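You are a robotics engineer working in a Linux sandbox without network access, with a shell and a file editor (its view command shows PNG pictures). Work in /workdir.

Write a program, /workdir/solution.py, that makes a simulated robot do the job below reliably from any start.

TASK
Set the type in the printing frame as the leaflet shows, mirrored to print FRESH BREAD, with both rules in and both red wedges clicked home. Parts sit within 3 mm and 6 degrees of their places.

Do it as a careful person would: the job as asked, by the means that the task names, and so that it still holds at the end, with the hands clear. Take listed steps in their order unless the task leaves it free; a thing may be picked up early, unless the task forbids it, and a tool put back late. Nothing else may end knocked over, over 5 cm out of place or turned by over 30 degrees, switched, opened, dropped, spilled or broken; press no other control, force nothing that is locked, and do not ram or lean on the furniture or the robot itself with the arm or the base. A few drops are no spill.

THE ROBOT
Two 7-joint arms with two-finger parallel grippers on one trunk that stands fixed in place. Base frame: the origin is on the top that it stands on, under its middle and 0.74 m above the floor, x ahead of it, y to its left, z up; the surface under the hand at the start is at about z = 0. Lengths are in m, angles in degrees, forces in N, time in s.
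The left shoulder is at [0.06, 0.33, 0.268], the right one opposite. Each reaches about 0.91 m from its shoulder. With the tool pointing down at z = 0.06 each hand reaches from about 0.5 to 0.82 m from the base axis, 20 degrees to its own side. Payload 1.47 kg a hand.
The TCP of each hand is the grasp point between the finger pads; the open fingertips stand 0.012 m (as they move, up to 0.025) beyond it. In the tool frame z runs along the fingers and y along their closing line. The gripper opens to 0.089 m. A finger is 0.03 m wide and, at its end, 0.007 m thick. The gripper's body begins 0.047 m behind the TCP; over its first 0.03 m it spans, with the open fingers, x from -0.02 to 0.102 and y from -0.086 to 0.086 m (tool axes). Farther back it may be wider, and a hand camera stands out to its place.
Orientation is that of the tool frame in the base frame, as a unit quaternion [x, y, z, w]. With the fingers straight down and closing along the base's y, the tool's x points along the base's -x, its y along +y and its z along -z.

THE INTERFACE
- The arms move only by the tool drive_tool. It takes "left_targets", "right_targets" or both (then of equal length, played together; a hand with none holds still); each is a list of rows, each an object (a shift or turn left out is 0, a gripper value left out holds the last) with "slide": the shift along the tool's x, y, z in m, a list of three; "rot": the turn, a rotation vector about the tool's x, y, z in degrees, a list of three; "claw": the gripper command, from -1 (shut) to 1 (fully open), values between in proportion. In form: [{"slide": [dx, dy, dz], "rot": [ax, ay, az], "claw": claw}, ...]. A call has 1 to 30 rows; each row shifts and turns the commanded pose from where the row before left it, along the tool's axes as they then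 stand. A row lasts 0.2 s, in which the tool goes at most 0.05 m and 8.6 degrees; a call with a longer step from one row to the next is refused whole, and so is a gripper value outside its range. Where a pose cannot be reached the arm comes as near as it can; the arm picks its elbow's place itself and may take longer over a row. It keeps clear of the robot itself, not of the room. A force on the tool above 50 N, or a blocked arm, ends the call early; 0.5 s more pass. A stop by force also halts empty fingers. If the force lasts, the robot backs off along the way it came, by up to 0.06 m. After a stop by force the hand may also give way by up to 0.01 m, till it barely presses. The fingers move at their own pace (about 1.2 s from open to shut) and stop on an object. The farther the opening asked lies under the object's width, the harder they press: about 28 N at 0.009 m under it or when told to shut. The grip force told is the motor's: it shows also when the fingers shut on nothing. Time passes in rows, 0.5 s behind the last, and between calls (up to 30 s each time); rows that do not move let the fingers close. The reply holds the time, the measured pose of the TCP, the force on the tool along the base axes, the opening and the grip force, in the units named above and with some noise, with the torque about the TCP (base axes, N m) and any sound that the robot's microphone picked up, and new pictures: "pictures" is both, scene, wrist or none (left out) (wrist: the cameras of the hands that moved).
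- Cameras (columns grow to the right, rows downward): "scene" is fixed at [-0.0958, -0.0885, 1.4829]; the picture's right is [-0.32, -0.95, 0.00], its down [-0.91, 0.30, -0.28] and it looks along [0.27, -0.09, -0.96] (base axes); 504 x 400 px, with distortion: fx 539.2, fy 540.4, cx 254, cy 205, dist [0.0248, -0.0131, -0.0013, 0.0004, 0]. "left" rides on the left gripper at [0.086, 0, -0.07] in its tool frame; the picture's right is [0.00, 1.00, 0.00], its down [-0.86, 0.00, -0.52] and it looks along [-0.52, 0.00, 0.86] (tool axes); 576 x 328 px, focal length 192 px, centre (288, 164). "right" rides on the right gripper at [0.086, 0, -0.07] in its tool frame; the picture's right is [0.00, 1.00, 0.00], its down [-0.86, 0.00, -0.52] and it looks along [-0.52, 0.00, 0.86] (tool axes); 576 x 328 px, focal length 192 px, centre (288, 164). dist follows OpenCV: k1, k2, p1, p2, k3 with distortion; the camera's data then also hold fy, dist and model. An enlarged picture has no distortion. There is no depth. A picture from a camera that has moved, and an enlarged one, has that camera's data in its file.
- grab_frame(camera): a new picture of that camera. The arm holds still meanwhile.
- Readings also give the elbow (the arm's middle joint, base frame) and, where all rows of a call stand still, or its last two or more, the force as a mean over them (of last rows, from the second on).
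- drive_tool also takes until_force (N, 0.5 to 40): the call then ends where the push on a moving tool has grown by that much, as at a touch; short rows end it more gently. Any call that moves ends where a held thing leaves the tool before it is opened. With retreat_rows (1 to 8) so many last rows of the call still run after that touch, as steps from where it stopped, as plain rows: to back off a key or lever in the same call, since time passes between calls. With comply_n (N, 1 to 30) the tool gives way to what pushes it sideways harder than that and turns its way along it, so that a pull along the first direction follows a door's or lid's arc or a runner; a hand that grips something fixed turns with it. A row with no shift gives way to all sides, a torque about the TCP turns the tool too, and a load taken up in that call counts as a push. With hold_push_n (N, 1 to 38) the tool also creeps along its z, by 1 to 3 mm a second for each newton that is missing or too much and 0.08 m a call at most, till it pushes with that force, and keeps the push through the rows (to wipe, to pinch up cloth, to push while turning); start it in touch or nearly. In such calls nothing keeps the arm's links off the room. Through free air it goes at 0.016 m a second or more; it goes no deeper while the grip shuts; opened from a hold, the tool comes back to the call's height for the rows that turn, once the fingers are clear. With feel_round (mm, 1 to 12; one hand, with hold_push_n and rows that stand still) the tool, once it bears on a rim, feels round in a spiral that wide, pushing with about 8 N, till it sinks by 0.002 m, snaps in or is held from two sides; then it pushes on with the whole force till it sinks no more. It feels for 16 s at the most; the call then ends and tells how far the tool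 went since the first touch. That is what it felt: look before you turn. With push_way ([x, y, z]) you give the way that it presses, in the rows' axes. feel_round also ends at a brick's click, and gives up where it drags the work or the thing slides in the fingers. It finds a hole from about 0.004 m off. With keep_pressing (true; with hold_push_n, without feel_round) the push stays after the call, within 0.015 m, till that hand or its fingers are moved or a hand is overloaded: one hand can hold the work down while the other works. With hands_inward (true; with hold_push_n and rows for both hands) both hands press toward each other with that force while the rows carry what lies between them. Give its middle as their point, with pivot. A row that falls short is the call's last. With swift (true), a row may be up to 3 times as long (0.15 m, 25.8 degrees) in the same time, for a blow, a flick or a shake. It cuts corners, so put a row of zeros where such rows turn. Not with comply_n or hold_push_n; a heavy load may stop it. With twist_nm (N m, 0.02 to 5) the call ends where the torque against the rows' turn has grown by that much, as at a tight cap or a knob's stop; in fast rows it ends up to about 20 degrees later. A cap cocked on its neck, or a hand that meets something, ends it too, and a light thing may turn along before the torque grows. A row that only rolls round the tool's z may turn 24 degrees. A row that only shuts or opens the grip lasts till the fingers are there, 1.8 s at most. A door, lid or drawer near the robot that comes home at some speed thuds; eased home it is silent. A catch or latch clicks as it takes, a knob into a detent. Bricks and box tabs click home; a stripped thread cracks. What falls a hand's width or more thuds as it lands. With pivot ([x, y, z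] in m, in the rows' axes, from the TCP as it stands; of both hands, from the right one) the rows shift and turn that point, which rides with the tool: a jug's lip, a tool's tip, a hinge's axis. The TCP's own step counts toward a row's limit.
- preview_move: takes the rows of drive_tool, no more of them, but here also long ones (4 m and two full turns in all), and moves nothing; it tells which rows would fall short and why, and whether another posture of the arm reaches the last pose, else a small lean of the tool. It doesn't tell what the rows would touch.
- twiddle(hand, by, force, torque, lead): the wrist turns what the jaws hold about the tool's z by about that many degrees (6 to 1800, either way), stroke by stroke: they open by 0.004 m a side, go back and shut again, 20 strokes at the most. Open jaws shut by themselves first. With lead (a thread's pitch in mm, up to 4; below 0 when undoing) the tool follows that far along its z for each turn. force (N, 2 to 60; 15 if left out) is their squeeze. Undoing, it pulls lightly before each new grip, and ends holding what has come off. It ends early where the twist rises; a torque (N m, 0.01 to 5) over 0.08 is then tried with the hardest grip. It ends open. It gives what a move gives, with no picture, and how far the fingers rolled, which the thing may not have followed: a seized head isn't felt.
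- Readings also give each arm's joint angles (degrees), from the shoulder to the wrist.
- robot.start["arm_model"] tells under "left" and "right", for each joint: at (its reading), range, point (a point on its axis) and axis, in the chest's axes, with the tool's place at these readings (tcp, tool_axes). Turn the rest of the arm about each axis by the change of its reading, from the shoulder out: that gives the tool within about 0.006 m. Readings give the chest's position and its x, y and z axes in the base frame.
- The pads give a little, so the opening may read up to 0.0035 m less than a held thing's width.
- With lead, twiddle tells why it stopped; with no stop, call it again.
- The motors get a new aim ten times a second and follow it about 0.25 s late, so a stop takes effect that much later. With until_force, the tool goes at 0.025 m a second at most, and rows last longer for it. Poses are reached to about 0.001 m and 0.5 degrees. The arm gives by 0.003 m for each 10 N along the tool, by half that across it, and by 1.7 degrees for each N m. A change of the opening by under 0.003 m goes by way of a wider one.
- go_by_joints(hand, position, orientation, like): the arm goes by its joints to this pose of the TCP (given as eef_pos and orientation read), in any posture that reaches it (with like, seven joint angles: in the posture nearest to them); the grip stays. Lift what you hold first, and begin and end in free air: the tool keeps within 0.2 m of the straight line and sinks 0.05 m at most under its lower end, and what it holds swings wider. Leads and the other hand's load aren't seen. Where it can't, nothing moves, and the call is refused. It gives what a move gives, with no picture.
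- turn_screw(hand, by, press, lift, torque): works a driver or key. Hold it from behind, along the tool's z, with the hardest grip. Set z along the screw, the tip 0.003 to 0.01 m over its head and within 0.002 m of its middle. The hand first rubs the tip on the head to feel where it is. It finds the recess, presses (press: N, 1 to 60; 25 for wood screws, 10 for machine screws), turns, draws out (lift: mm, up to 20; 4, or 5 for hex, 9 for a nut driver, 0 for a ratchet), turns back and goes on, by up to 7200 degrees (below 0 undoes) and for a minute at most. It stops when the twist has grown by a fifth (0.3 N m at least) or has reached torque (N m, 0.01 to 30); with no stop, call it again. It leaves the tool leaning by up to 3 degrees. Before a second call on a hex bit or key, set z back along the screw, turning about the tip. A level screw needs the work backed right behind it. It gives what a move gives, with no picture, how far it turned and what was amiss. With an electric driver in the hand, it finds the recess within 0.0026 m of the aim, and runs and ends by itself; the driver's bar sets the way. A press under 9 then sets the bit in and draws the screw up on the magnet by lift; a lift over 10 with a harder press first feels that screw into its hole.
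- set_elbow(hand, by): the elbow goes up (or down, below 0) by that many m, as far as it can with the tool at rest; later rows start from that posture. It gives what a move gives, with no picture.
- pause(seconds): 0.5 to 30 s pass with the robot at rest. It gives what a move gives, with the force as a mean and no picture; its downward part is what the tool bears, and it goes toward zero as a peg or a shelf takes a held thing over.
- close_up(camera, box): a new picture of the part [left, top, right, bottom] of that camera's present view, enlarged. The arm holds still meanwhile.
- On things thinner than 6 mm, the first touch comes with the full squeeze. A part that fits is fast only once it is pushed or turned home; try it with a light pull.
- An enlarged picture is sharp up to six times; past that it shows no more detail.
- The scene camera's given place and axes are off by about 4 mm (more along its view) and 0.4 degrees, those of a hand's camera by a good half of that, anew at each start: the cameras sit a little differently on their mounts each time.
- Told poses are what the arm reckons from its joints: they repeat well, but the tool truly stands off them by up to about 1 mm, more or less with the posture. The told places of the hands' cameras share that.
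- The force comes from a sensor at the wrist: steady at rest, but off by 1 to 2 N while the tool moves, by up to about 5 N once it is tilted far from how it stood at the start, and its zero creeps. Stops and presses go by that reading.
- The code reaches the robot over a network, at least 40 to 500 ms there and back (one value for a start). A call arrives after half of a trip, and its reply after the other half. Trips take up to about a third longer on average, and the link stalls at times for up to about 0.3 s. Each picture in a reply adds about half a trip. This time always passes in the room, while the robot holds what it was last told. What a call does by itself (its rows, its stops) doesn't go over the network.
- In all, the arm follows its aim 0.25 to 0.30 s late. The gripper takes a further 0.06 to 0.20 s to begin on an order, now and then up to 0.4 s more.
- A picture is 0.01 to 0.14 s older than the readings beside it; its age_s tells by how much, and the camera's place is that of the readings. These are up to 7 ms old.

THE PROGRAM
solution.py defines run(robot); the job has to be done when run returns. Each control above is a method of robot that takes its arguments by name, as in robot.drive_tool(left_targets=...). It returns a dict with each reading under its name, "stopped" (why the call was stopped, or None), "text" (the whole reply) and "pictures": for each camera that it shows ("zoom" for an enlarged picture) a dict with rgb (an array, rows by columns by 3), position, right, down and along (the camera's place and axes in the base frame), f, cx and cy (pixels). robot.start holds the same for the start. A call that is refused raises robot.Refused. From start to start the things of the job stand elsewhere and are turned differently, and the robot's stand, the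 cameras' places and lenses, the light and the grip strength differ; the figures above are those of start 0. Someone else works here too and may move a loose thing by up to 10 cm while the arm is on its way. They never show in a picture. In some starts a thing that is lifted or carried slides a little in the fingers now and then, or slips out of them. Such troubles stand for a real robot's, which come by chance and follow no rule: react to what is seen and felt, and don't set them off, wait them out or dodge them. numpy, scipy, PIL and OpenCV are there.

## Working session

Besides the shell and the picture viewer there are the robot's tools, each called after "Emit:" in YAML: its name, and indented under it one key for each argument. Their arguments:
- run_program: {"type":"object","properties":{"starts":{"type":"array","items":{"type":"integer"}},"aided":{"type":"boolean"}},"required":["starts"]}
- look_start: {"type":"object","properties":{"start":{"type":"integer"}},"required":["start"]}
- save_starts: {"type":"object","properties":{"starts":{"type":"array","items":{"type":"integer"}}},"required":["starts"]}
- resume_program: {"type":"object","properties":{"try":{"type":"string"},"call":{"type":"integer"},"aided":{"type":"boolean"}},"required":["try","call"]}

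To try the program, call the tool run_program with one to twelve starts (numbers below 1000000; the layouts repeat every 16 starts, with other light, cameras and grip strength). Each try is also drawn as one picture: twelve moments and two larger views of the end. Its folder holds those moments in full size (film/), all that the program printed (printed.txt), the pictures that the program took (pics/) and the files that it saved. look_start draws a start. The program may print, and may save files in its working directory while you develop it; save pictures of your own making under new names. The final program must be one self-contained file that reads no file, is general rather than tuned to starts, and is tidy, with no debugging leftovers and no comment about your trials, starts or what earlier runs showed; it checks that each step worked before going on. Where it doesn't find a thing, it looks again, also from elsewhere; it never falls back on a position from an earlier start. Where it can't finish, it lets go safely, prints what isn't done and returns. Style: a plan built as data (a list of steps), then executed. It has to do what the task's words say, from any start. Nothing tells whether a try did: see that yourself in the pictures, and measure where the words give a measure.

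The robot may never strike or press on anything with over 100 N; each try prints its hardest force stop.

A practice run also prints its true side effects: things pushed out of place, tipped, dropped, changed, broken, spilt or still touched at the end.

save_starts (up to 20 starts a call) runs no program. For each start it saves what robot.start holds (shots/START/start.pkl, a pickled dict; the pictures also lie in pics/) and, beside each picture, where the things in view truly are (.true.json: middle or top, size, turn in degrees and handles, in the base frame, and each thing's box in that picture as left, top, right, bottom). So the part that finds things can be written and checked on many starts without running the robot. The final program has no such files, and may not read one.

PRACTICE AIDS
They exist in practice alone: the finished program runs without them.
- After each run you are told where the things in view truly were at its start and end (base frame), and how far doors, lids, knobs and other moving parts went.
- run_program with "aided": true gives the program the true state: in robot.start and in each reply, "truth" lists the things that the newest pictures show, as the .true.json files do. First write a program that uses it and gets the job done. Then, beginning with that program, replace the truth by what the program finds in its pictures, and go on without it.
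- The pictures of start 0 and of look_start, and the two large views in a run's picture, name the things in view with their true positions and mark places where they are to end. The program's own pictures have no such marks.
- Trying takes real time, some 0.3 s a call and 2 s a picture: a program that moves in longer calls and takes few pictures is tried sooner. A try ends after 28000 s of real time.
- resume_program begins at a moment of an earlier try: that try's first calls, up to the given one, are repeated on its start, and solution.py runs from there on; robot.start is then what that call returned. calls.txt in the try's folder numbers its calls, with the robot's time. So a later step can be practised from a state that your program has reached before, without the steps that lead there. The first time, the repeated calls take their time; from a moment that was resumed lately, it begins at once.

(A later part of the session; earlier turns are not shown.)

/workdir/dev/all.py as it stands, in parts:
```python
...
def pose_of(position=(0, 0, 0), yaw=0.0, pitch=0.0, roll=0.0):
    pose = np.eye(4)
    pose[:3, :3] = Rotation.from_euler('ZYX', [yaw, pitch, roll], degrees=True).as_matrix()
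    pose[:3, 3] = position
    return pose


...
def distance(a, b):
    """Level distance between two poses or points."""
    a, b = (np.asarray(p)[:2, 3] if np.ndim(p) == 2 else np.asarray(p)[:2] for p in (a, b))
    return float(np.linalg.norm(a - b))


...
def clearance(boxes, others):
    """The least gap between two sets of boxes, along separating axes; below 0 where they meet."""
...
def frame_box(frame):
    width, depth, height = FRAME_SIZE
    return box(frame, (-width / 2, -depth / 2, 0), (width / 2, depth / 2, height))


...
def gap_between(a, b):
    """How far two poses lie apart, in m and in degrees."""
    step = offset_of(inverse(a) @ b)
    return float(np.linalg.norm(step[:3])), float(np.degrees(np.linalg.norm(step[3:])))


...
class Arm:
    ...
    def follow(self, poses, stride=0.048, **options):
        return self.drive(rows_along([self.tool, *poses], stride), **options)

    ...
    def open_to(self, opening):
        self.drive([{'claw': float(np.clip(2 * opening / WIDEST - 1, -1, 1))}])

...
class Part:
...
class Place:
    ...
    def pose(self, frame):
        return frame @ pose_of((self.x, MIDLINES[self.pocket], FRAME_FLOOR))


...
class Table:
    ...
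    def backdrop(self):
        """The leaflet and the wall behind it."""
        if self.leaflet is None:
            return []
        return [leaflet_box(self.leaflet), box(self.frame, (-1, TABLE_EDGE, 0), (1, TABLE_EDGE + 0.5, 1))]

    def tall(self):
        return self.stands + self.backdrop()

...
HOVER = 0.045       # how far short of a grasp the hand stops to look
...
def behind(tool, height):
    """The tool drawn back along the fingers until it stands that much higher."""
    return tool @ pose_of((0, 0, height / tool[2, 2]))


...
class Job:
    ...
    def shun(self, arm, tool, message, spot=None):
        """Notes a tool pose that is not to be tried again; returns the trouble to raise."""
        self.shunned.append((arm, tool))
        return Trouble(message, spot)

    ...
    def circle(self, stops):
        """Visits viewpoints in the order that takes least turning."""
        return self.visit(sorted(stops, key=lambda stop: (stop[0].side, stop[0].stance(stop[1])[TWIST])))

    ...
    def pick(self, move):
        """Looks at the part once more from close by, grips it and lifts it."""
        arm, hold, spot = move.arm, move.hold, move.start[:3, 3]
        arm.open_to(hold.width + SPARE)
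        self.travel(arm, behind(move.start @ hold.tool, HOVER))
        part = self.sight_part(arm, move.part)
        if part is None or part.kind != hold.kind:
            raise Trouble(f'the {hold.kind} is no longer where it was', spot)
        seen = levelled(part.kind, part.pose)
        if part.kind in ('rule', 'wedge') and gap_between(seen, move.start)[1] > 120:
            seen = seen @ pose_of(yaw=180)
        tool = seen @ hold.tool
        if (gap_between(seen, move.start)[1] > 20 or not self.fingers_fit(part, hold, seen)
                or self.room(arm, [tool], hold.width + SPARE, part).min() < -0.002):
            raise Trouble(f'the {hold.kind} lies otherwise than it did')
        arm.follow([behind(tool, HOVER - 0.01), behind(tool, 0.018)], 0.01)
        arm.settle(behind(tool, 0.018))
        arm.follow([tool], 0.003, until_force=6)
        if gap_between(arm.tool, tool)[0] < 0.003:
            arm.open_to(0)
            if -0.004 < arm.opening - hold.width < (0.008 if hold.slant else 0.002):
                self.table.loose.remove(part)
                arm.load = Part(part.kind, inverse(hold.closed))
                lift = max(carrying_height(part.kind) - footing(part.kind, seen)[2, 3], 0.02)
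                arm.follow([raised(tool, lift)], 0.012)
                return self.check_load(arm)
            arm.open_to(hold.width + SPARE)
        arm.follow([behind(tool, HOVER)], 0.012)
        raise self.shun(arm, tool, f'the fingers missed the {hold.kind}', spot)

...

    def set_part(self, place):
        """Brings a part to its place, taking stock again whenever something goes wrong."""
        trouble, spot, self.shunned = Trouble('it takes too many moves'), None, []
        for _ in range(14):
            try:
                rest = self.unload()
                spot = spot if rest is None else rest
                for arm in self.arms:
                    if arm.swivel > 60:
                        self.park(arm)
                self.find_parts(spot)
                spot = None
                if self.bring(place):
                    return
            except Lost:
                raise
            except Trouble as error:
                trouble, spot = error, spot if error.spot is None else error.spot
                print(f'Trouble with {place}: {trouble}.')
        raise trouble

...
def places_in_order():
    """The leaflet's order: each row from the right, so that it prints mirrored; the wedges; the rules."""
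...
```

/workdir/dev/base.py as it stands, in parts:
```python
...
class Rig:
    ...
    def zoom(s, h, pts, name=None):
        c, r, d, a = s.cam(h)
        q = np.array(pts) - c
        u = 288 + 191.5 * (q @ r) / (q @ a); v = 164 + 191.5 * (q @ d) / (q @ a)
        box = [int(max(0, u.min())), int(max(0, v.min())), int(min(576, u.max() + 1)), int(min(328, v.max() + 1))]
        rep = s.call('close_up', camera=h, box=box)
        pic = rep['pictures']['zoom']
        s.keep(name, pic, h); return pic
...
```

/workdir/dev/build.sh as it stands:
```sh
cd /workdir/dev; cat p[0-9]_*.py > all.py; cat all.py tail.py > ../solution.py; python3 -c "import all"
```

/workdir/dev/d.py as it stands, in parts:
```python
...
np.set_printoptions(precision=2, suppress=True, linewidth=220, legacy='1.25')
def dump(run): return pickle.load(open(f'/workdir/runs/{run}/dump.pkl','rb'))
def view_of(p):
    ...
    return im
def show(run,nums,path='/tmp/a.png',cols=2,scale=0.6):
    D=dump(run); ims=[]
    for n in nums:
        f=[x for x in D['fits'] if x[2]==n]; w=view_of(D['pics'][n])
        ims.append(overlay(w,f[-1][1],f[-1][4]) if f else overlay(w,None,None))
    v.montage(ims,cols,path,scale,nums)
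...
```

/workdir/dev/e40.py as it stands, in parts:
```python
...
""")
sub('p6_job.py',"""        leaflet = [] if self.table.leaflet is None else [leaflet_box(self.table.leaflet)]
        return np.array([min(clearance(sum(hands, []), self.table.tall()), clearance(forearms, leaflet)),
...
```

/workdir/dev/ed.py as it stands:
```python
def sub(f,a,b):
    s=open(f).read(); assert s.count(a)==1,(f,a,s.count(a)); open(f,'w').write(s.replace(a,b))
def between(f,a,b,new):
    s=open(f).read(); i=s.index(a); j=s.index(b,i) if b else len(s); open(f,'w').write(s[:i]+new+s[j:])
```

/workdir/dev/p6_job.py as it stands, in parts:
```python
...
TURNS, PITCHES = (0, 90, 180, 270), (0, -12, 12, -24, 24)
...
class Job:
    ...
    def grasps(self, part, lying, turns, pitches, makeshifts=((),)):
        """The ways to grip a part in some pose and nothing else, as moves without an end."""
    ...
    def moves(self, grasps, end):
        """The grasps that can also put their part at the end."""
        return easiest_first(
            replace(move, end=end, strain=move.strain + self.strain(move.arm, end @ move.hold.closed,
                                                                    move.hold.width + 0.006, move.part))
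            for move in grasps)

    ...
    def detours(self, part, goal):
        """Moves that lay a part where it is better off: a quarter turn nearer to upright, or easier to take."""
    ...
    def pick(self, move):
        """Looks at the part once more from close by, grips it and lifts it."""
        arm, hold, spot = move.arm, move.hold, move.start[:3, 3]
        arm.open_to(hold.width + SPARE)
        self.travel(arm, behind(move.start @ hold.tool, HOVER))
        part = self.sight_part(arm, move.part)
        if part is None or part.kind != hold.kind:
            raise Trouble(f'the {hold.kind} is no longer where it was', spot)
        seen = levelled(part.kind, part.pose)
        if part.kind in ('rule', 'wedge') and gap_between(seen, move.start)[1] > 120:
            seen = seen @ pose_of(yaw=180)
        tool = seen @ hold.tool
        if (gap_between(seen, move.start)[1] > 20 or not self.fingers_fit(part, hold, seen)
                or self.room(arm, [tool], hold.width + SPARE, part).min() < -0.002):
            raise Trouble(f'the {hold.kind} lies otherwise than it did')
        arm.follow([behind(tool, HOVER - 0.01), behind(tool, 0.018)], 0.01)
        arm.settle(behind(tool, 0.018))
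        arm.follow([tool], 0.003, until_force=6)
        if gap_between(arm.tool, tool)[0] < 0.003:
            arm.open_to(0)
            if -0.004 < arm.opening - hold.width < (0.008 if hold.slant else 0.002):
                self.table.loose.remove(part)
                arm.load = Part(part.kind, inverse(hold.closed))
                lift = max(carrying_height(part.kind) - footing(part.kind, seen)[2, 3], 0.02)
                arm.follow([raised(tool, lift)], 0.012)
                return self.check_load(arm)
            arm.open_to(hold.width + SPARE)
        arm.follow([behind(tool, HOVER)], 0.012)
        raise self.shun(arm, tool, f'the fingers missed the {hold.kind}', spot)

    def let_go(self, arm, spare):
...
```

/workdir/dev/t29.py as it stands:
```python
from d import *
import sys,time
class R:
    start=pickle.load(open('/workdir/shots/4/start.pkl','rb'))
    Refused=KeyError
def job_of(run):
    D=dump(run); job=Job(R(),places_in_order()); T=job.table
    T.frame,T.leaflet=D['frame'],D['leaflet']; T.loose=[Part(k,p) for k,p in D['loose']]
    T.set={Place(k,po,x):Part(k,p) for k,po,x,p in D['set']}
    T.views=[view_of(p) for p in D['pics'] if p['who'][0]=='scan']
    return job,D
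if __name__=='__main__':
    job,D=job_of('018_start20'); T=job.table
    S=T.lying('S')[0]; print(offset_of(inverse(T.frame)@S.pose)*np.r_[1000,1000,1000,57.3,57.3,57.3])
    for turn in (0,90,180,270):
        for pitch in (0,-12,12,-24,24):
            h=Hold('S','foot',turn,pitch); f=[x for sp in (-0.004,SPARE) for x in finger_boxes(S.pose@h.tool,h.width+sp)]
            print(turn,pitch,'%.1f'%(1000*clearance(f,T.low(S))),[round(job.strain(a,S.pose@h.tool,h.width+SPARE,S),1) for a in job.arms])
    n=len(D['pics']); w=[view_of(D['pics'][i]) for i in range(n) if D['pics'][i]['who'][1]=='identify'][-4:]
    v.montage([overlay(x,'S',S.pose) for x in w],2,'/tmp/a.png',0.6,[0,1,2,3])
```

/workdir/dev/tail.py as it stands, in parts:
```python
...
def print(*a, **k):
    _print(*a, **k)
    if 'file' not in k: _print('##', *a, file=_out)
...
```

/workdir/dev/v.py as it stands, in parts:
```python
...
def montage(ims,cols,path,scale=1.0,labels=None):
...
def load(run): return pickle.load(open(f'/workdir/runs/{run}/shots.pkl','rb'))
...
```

View /workdir/runs/024_start159/film.png

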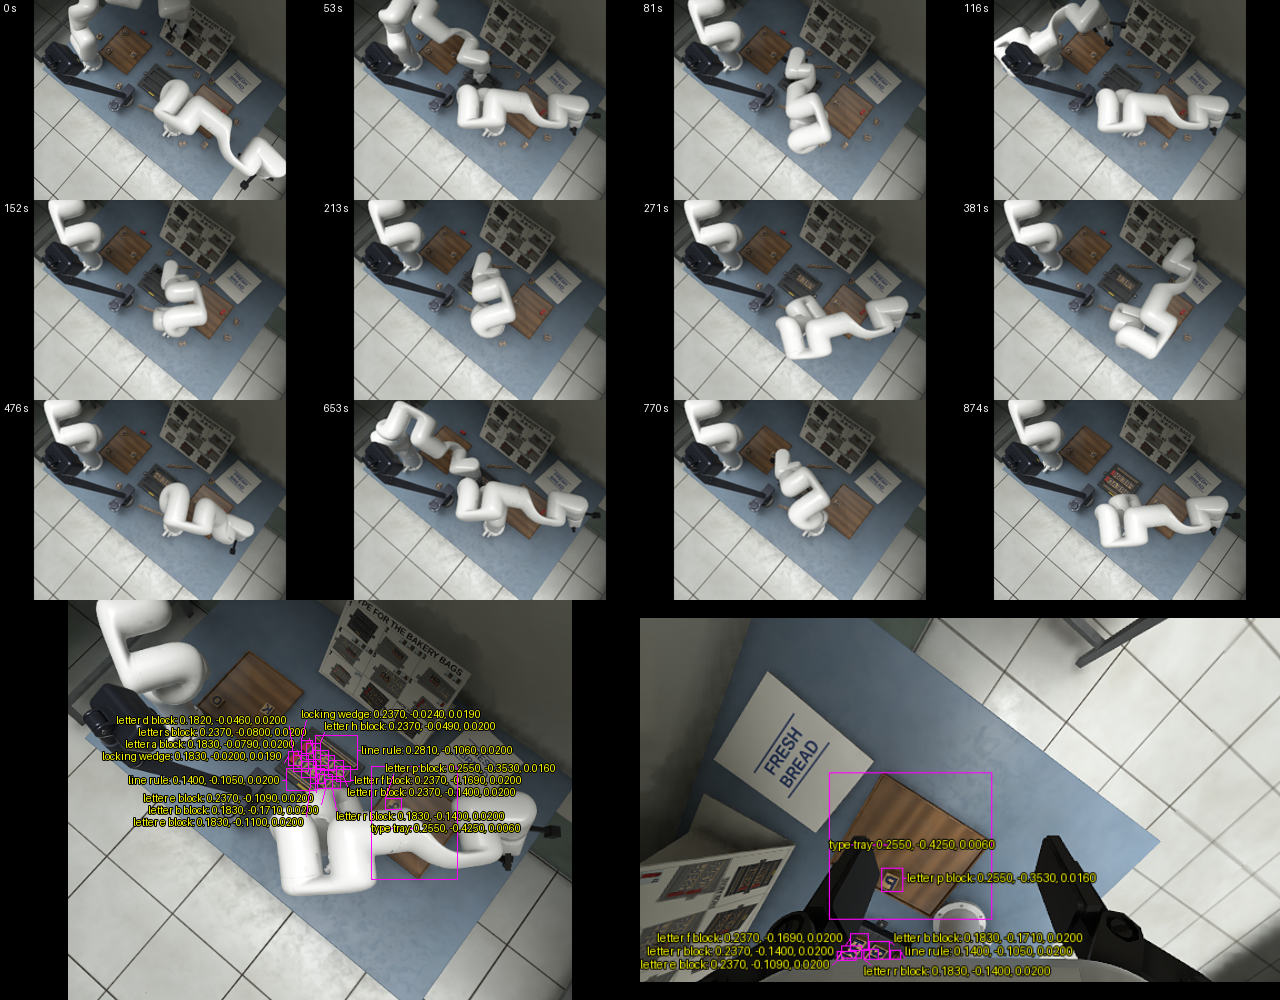

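```bash
cd /workdir/dev; python3 - <<'E'
from ed import *
sub('p6_job.py','''        arm.follow([tool], 0.003, until_force=6)
        if gap_between(arm.tool, tool)[0] < 0.003:
''','''        untouched = arm.follow([tool], 0.003, until_force=6)
        if untouched and gap_between(arm.tool, tool)[0] >= 0.003:
            arm.follow([behind(tool, HOVER)], 0.012)
            raise self.shun(arm, tool, f'the {arm.side} hand falls short of the {hold.kind}')
        if gap_between(arm.tool, tool)[0] < 0.003:
''')
E
cat > t45.py <<'E'
from d import *
import matplotlib
E
python3 -c "import matplotlib; print(matplotlib.__version__)"; python3 - <<'E'
import pickle,glob,numpy as np,cv2,re
from all import *
im=np.full((900,1700,3),255,np.uint8)
def P(x,y): return (int(850-y*1000),int(780-x*1000))
for s in ((0.06,0.33),(0.06,-0.33)):
    cv2.circle(im,P(*s),65,(0,0,0),1)
    for r in (150,300,450,600): cv2.circle(im,P(*s),r,(220,220,220),1)
cv2.circle(im,P(0,0),50,(0,0,0),1)
done=set(); rel=[]
for f in sorted(glob.glob('/workdir/runs/02[1234]_*/log.txt')):
    n=int(f.split('start')[1].split('/')[0])%16
    T=open(f).read()
    if n in done or 'set_part' not in T: continue
    done.add(n); D=pickle.load(open(f[:-7]+'dump.pkl','rb'))
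    head=T[:T.index('> set_part')]
    parts={(k,round(float(x),2),round(float(y),2)) for k,x,y in re.findall(r'Part\((\w+) <(\S+) (\S+)',head)}
    print(n,D['frame'][:2,3].round(3),D['leaflet'][:2,3].round(3),len(parts))
    for k,x,y in parts:
        cv2.putText(im,{'rule':'|','wedge':'w'}.get(k,k),(P(x,y)[0]-5,P(x,y)[1]+5),0,0.5,(0,0,200) if k in 'KOP' else (0,0,0),1,cv2.LINE_AA)
        rel.append((k,x-D['frame'][0,3],y-D['frame'][1,3]))
cv2.imwrite('/tmp/a.png',im); pickle.dump(rel,open('/tmp/rel.pkl','wb'))
im=np.full((800,1500,3),255,np.uint8)
for k,x,y in rel: cv2.putText(im,{'rule':'|','wedge':'w'}.get(k,k),(int(750-y*1000),int(400-x*1000)),0,0.5,(0,0,200) if k in 'KOP' else (0,0,0),1,cv2.LINE_AA)
cv2.imwrite('/tmp/b.png',im)
E
```

```text
10 [0.309 0.1  ] [0.567 0.091] 17
11 [ 0.31 -0.2 ] [ 0.537 -0.169] 17
12 [ 0.309 -0.001] [ 0.532 -0.029] 15
13 [ 0.31  -0.099] [ 0.558 -0.126] 17
14 [ 0.31 -0.1 ] [ 0.561 -0.106] 16
15 [ 0.209 -0.099] [ 0.467 -0.106] 17
0 [ 0.311 -0.2  ] [ 0.526 -0.242] 18
1 [0.26  0.151] [0.497 0.225] 16
2 [ 0.311 -0.199] [ 0.57  -0.232] 17
3 [0.31 0.2 ] [0.557 0.206] 17
4 [0.31 0.  ] [ 0.544 -0.019] 17
5 [ 0.26  -0.051] [ 0.505 -0.127] 16
6 [ 0.31  -0.049] [ 0.572 -0.052] 17
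7 [0.31  0.001] [ 0.57  -0.024] 15
9 [ 0.26  -0.049] [ 0.494 -0.095] 17
8 [ 0.31 -0.  ] [ 0.542 -0.043] 18Traceback (most recent call last):
  File "<string>", line 1, in <module>
    import matplotlib; print(matplotlib.__version__)
    ^^^^^^^^^^^^^^^^^
ModuleNotFoundError: No module named 'matplotlib'
```

View /tmp/a.png

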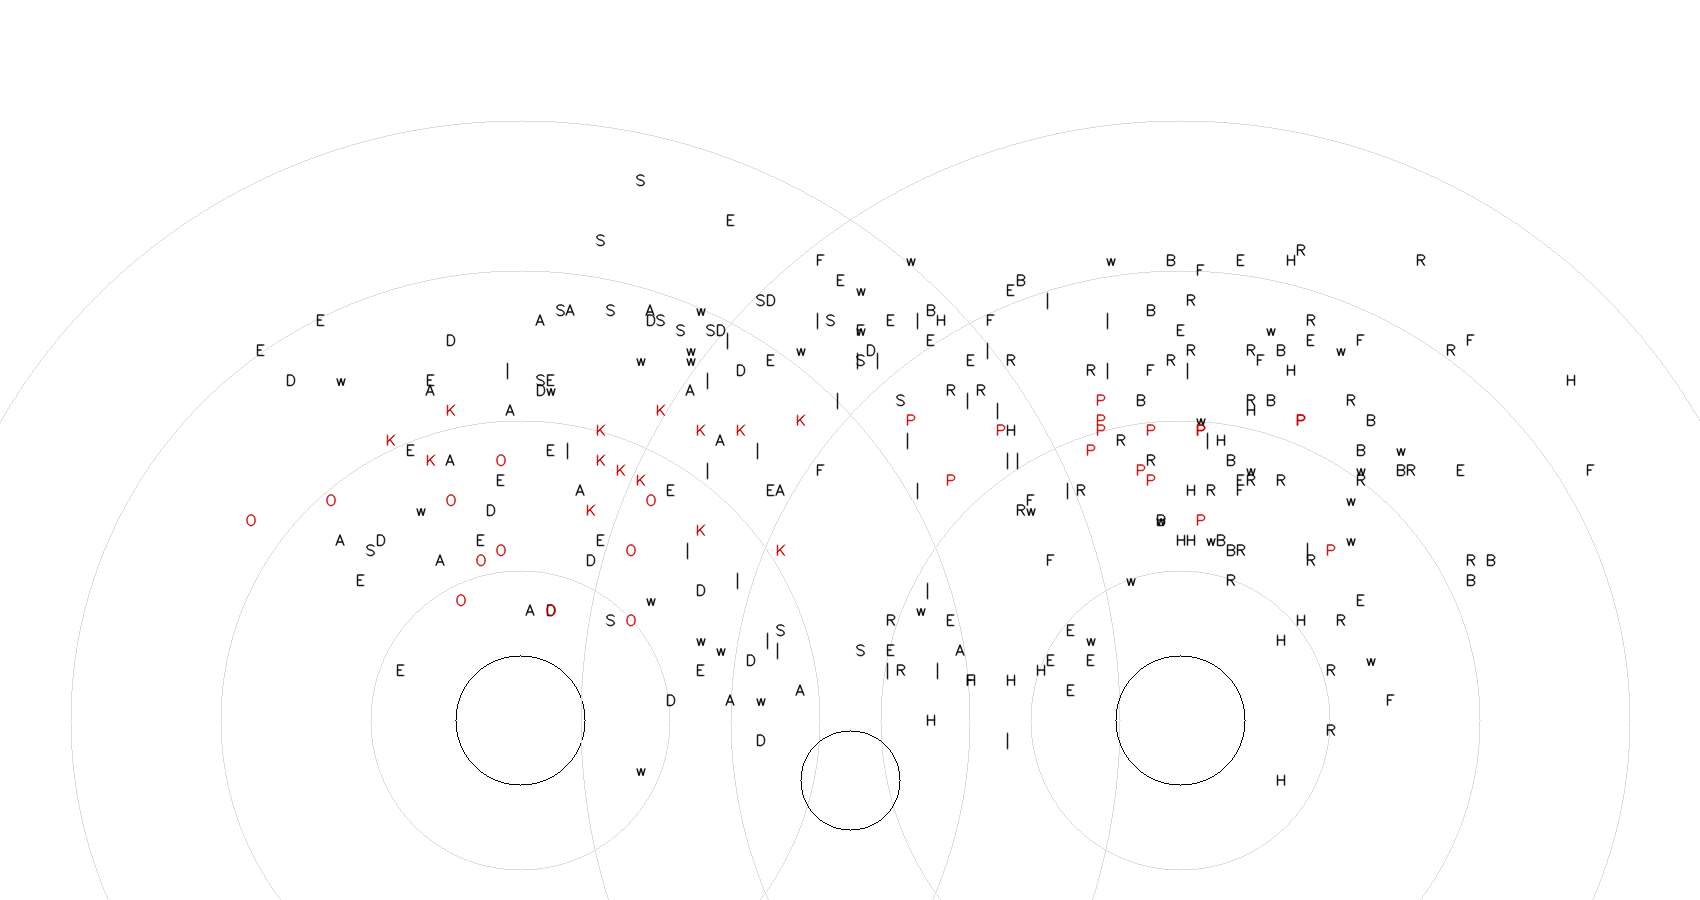

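View /tmp/b.png

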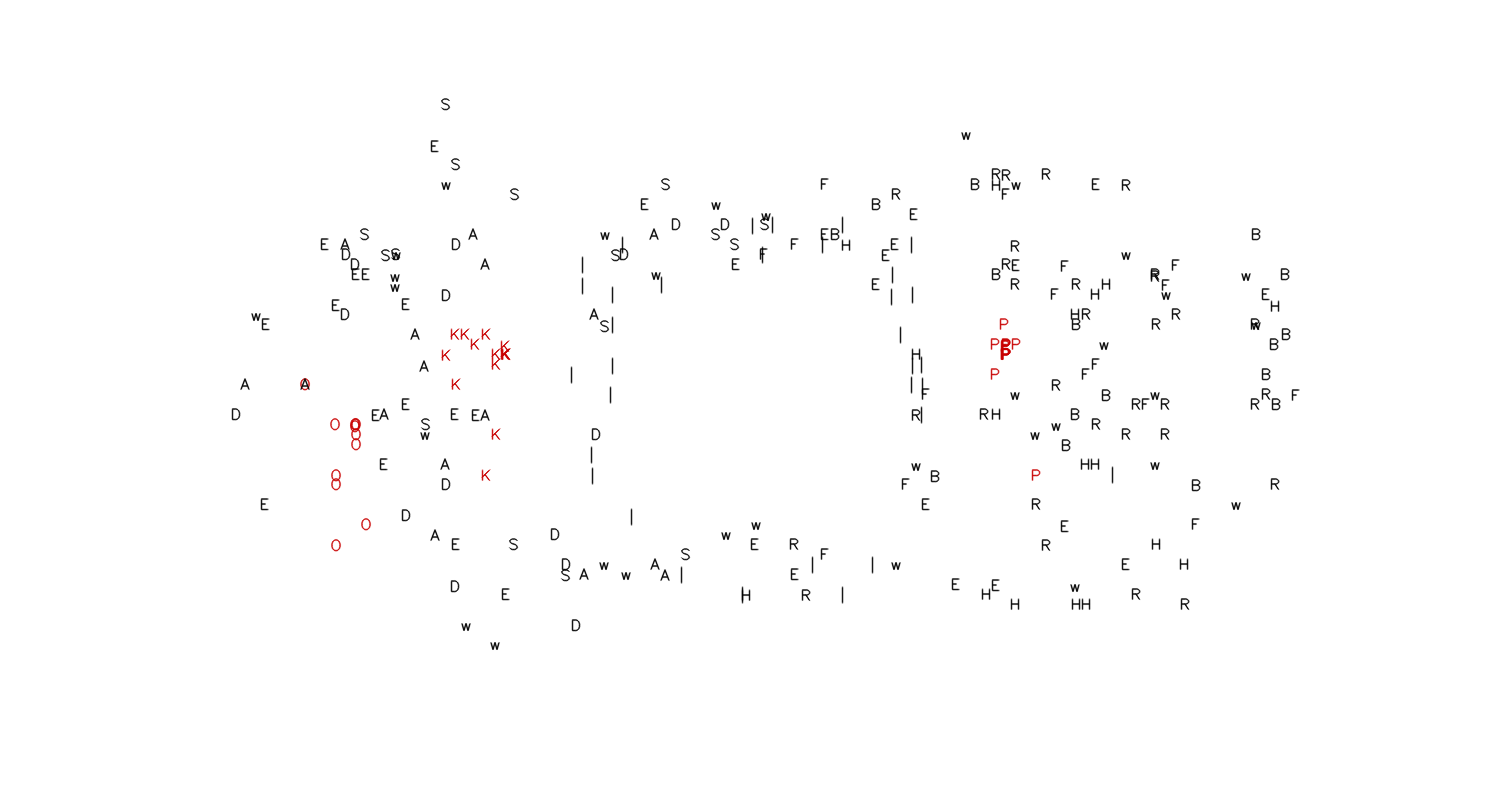

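```bash
cd /workdir/dev; python3 - <<'E'
from ed import *
between('p6_job.py','''        untouched = arm.follow([tool], 0.003, until_force=6)
''','''            arm.open_to(0)
''','''        touched = not arm.follow([tool], 0.003, until_force=6)
        there = gap_between(arm.tool, tool)[0] < 0.003
        if there:
''')
sub('p6_job.py','''        raise self.shun(arm, tool, f'the fingers missed the {hold.kind}', spot)
''','''        if there or touched:
            raise self.shun(arm, tool, f'the fingers missed the {hold.kind}', spot)
        raise self.shun(arm, tool, f'the {arm.side} hand falls short of the {hold.kind}')
''')
E
sh build.sh; cat > t45.py <<'E'
from t29 import *
from multiprocessing import Pool
def trial(seed):
    g=np.random.default_rng(seed); job=Job(R(),places_in_order()); T=job.table
    fx=g.choice([0.31,0.31,0.31,0.26,0.21]); fy=g.choice(np.arange(-0.2,0.21,0.05))
    T.frame=pose_of((fx,fy,0),-90); T.leaflet=pose_of((fx+g.uniform(0.215,0.265),fy+g.uniform(-0.08,0.08),0),-90+g.uniform(-5,5))
    T.bare=lambda pose,half: abs(pose[1,3]-fy)<0.17 or abs(pose[0,3]-fx-0.045)>0.17
    place=job.places[g.integers(14)]
    while True:
        p=pose_of((fx+g.uniform(-0.25,0.3),fy+g.uniform(-0.55,0.55),0),g.uniform(0,360)); part=Part(place.kind,p)
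        if p[0,3]>0 and min(distance(p,a.shoulder) for a in job.arms)>0.11 and distance(p,(0,0))>0.1 and clearance([part.box],T.tall()+[frame_box(T.frame)])>0.02: break
    T.loose=[part]; goal=place.pose(T.frame)
    mv=job.moves(job.grasps(part,p,(0,180),PITCHES[:3]),goal); how='direct'
    if not mv:
        mv=list(islice(job.detours(part,goal),3)); how='detour' if mv else 'none'
    return seed,how,place.kind,p[:2,3],(fx,fy),mv[0].strain if mv else np.inf,clearance([part.box],T.backdrop())
with Pool(2) as P: out=P.map(trial,range(1500),20)
pickle.dump(out,open('/tmp/mc.pkl','wb'))
from collections import Counter
print(Counter(x[1] for x in out))
for x in out:
    if x[1]=='none' or x[5]>12 and x[1]=='detour': print(x[0],x[1],x[2],x[3]*100,np.array(x[4])*100,'%.1f'%x[5],'leaflet gap %.0f'%(x[6]*1000))
E
time timeout 560 python3 t45.py
```

```text
Counter({'direct': 1415, 'detour': 79, 'none': 6})
66 none wedge [ 42.7  -23.69] [21. 20.] inf leaflet gap 127
179 none wedge [17.59 69.97] [21. 20.] inf leaflet gap 351
208 none wedge [39.45 58.39] [21. 20.] inf leaflet gap 186
244 none B [ 20.2  -44.05] [ 21. -20.] inf leaflet gap 230
770 none wedge [14.84 -3.07] [21. 20.] inf leaflet gap 310
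870 detour D [ 4.09 20.18] [ 21. -20.] 15.7 leaflet gap 389
877 detour E [  2.66 -22.31] [ 21. -10.] 15.7 leaflet gap 404
880 detour E [11.9  -1.75] [ 26. -15.] 12.8 leaflet gap 336
1058 none E [ 8.01 21.15] [ 21. -20.] inf leaflet gap 362
1266 detour D [  5.45 -17.63] [26. 10.] 12.3 leaflet gap 411
1470 detour wedge [7.04 8.41] [31. 10.] 12.8 leaflet gap 483
real	5m31.605s
user	10m41.585s
sys	0m0.137s
```

```bash
cd /workdir; ls runs | head -40; ls -la runs/001*/ runs/001*/pics 2>/dev/null | head -40; ls runs/002*/pics | head -30
```

```text
002_start1
003_start3
004_start3
005_start7
006_start7
007_start0
007_start1
007_start13
007_start15
007_start2
007_start4
007_start7
007_start9
008_start3
008_start7
009_start3
010_start7
011_start3
011_start4
011_start7
011_start9
012_start7
013_start0
013_start1
013_start2
013_start3
013_start4
013_start5
013_start6
013_start8
014_start1
015_start1
016_start9
017_start1
017_start5
018_start18
018_start20
020_start20
021_start106
021_start107
000_left.json
000_left.png
000_right.json
000_right.png
000_scene.json
000_scene.png
```

```bash
cd /workdir; ls -d runs/00[0-6]*; for d in runs/00[2-6]*; do echo $d $(ls $d/pics | wc -l); done; ls *.png dev/*.png 2>/dev/null; ls runs/003_start3/pics | head -60; ls
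```

```text
runs/002_start1
runs/003_start3
runs/004_start3
runs/005_start7
runs/006_start7
runs/002_start1 6
runs/003_start3 20
runs/004_start3 74
runs/005_start7 20
runs/006_start7 6
000_left.json
000_left.png
000_right.json
000_right.png
000_scene.json
000_scene.png
002_zoom.json
002_zoom.png
003_zoom.json
003_zoom.png
004_zoom.json
004_zoom.png
005_zoom.json
005_zoom.png
006_zoom.json
006_zoom.png
007_zoom.json
007_zoom.png
008_zoom.json
008_zoom.png
dev
pics
runs
shots
solution.py
start0
```

```bash
cd /workdir/dev; ls ../pics | head; python3 - <<'E'
import cv2,glob,v
fs=sorted(glob.glob('/workdir/runs/003_start3/pics/*zoom.png'))+sorted(glob.glob('/workdir/runs/005_start7/pics/*zoom.png'))
ims=[cv2.resize(cv2.imread(f)[...,::-1],(576,400)) for f in fs]
v.montage(ims,4,'/tmp/a.png',0.6,list(range(len(ims))))
print(fs)
E
```

```text
['/workdir/runs/003_start3/pics/002_zoom.png', '/workdir/runs/003_start3/pics/003_zoom.png', '/workdir/runs/003_start3/pics/004_zoom.png', '/workdir/runs/003_start3/pics/005_zoom.png', '/workdir/runs/003_start3/pics/006_zoom.png', '/workdir/runs/003_start3/pics/007_zoom.png', '/workdir/runs/003_start3/pics/008_zoom.png', '/workdir/runs/005_start7/pics/016_zoom.png', '/workdir/runs/005_start7/pics/022_zoom.png', '/workdir/runs/005_start7/pics/028_zoom.png', '/workdir/runs/005_start7/pics/034_zoom.png', '/workdir/runs/005_start7/pics/040_zoom.png', '/workdir/runs/005_start7/pics/046_zoom.png', '/workdir/runs/005_start7/pics/052_zoom.png']
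```

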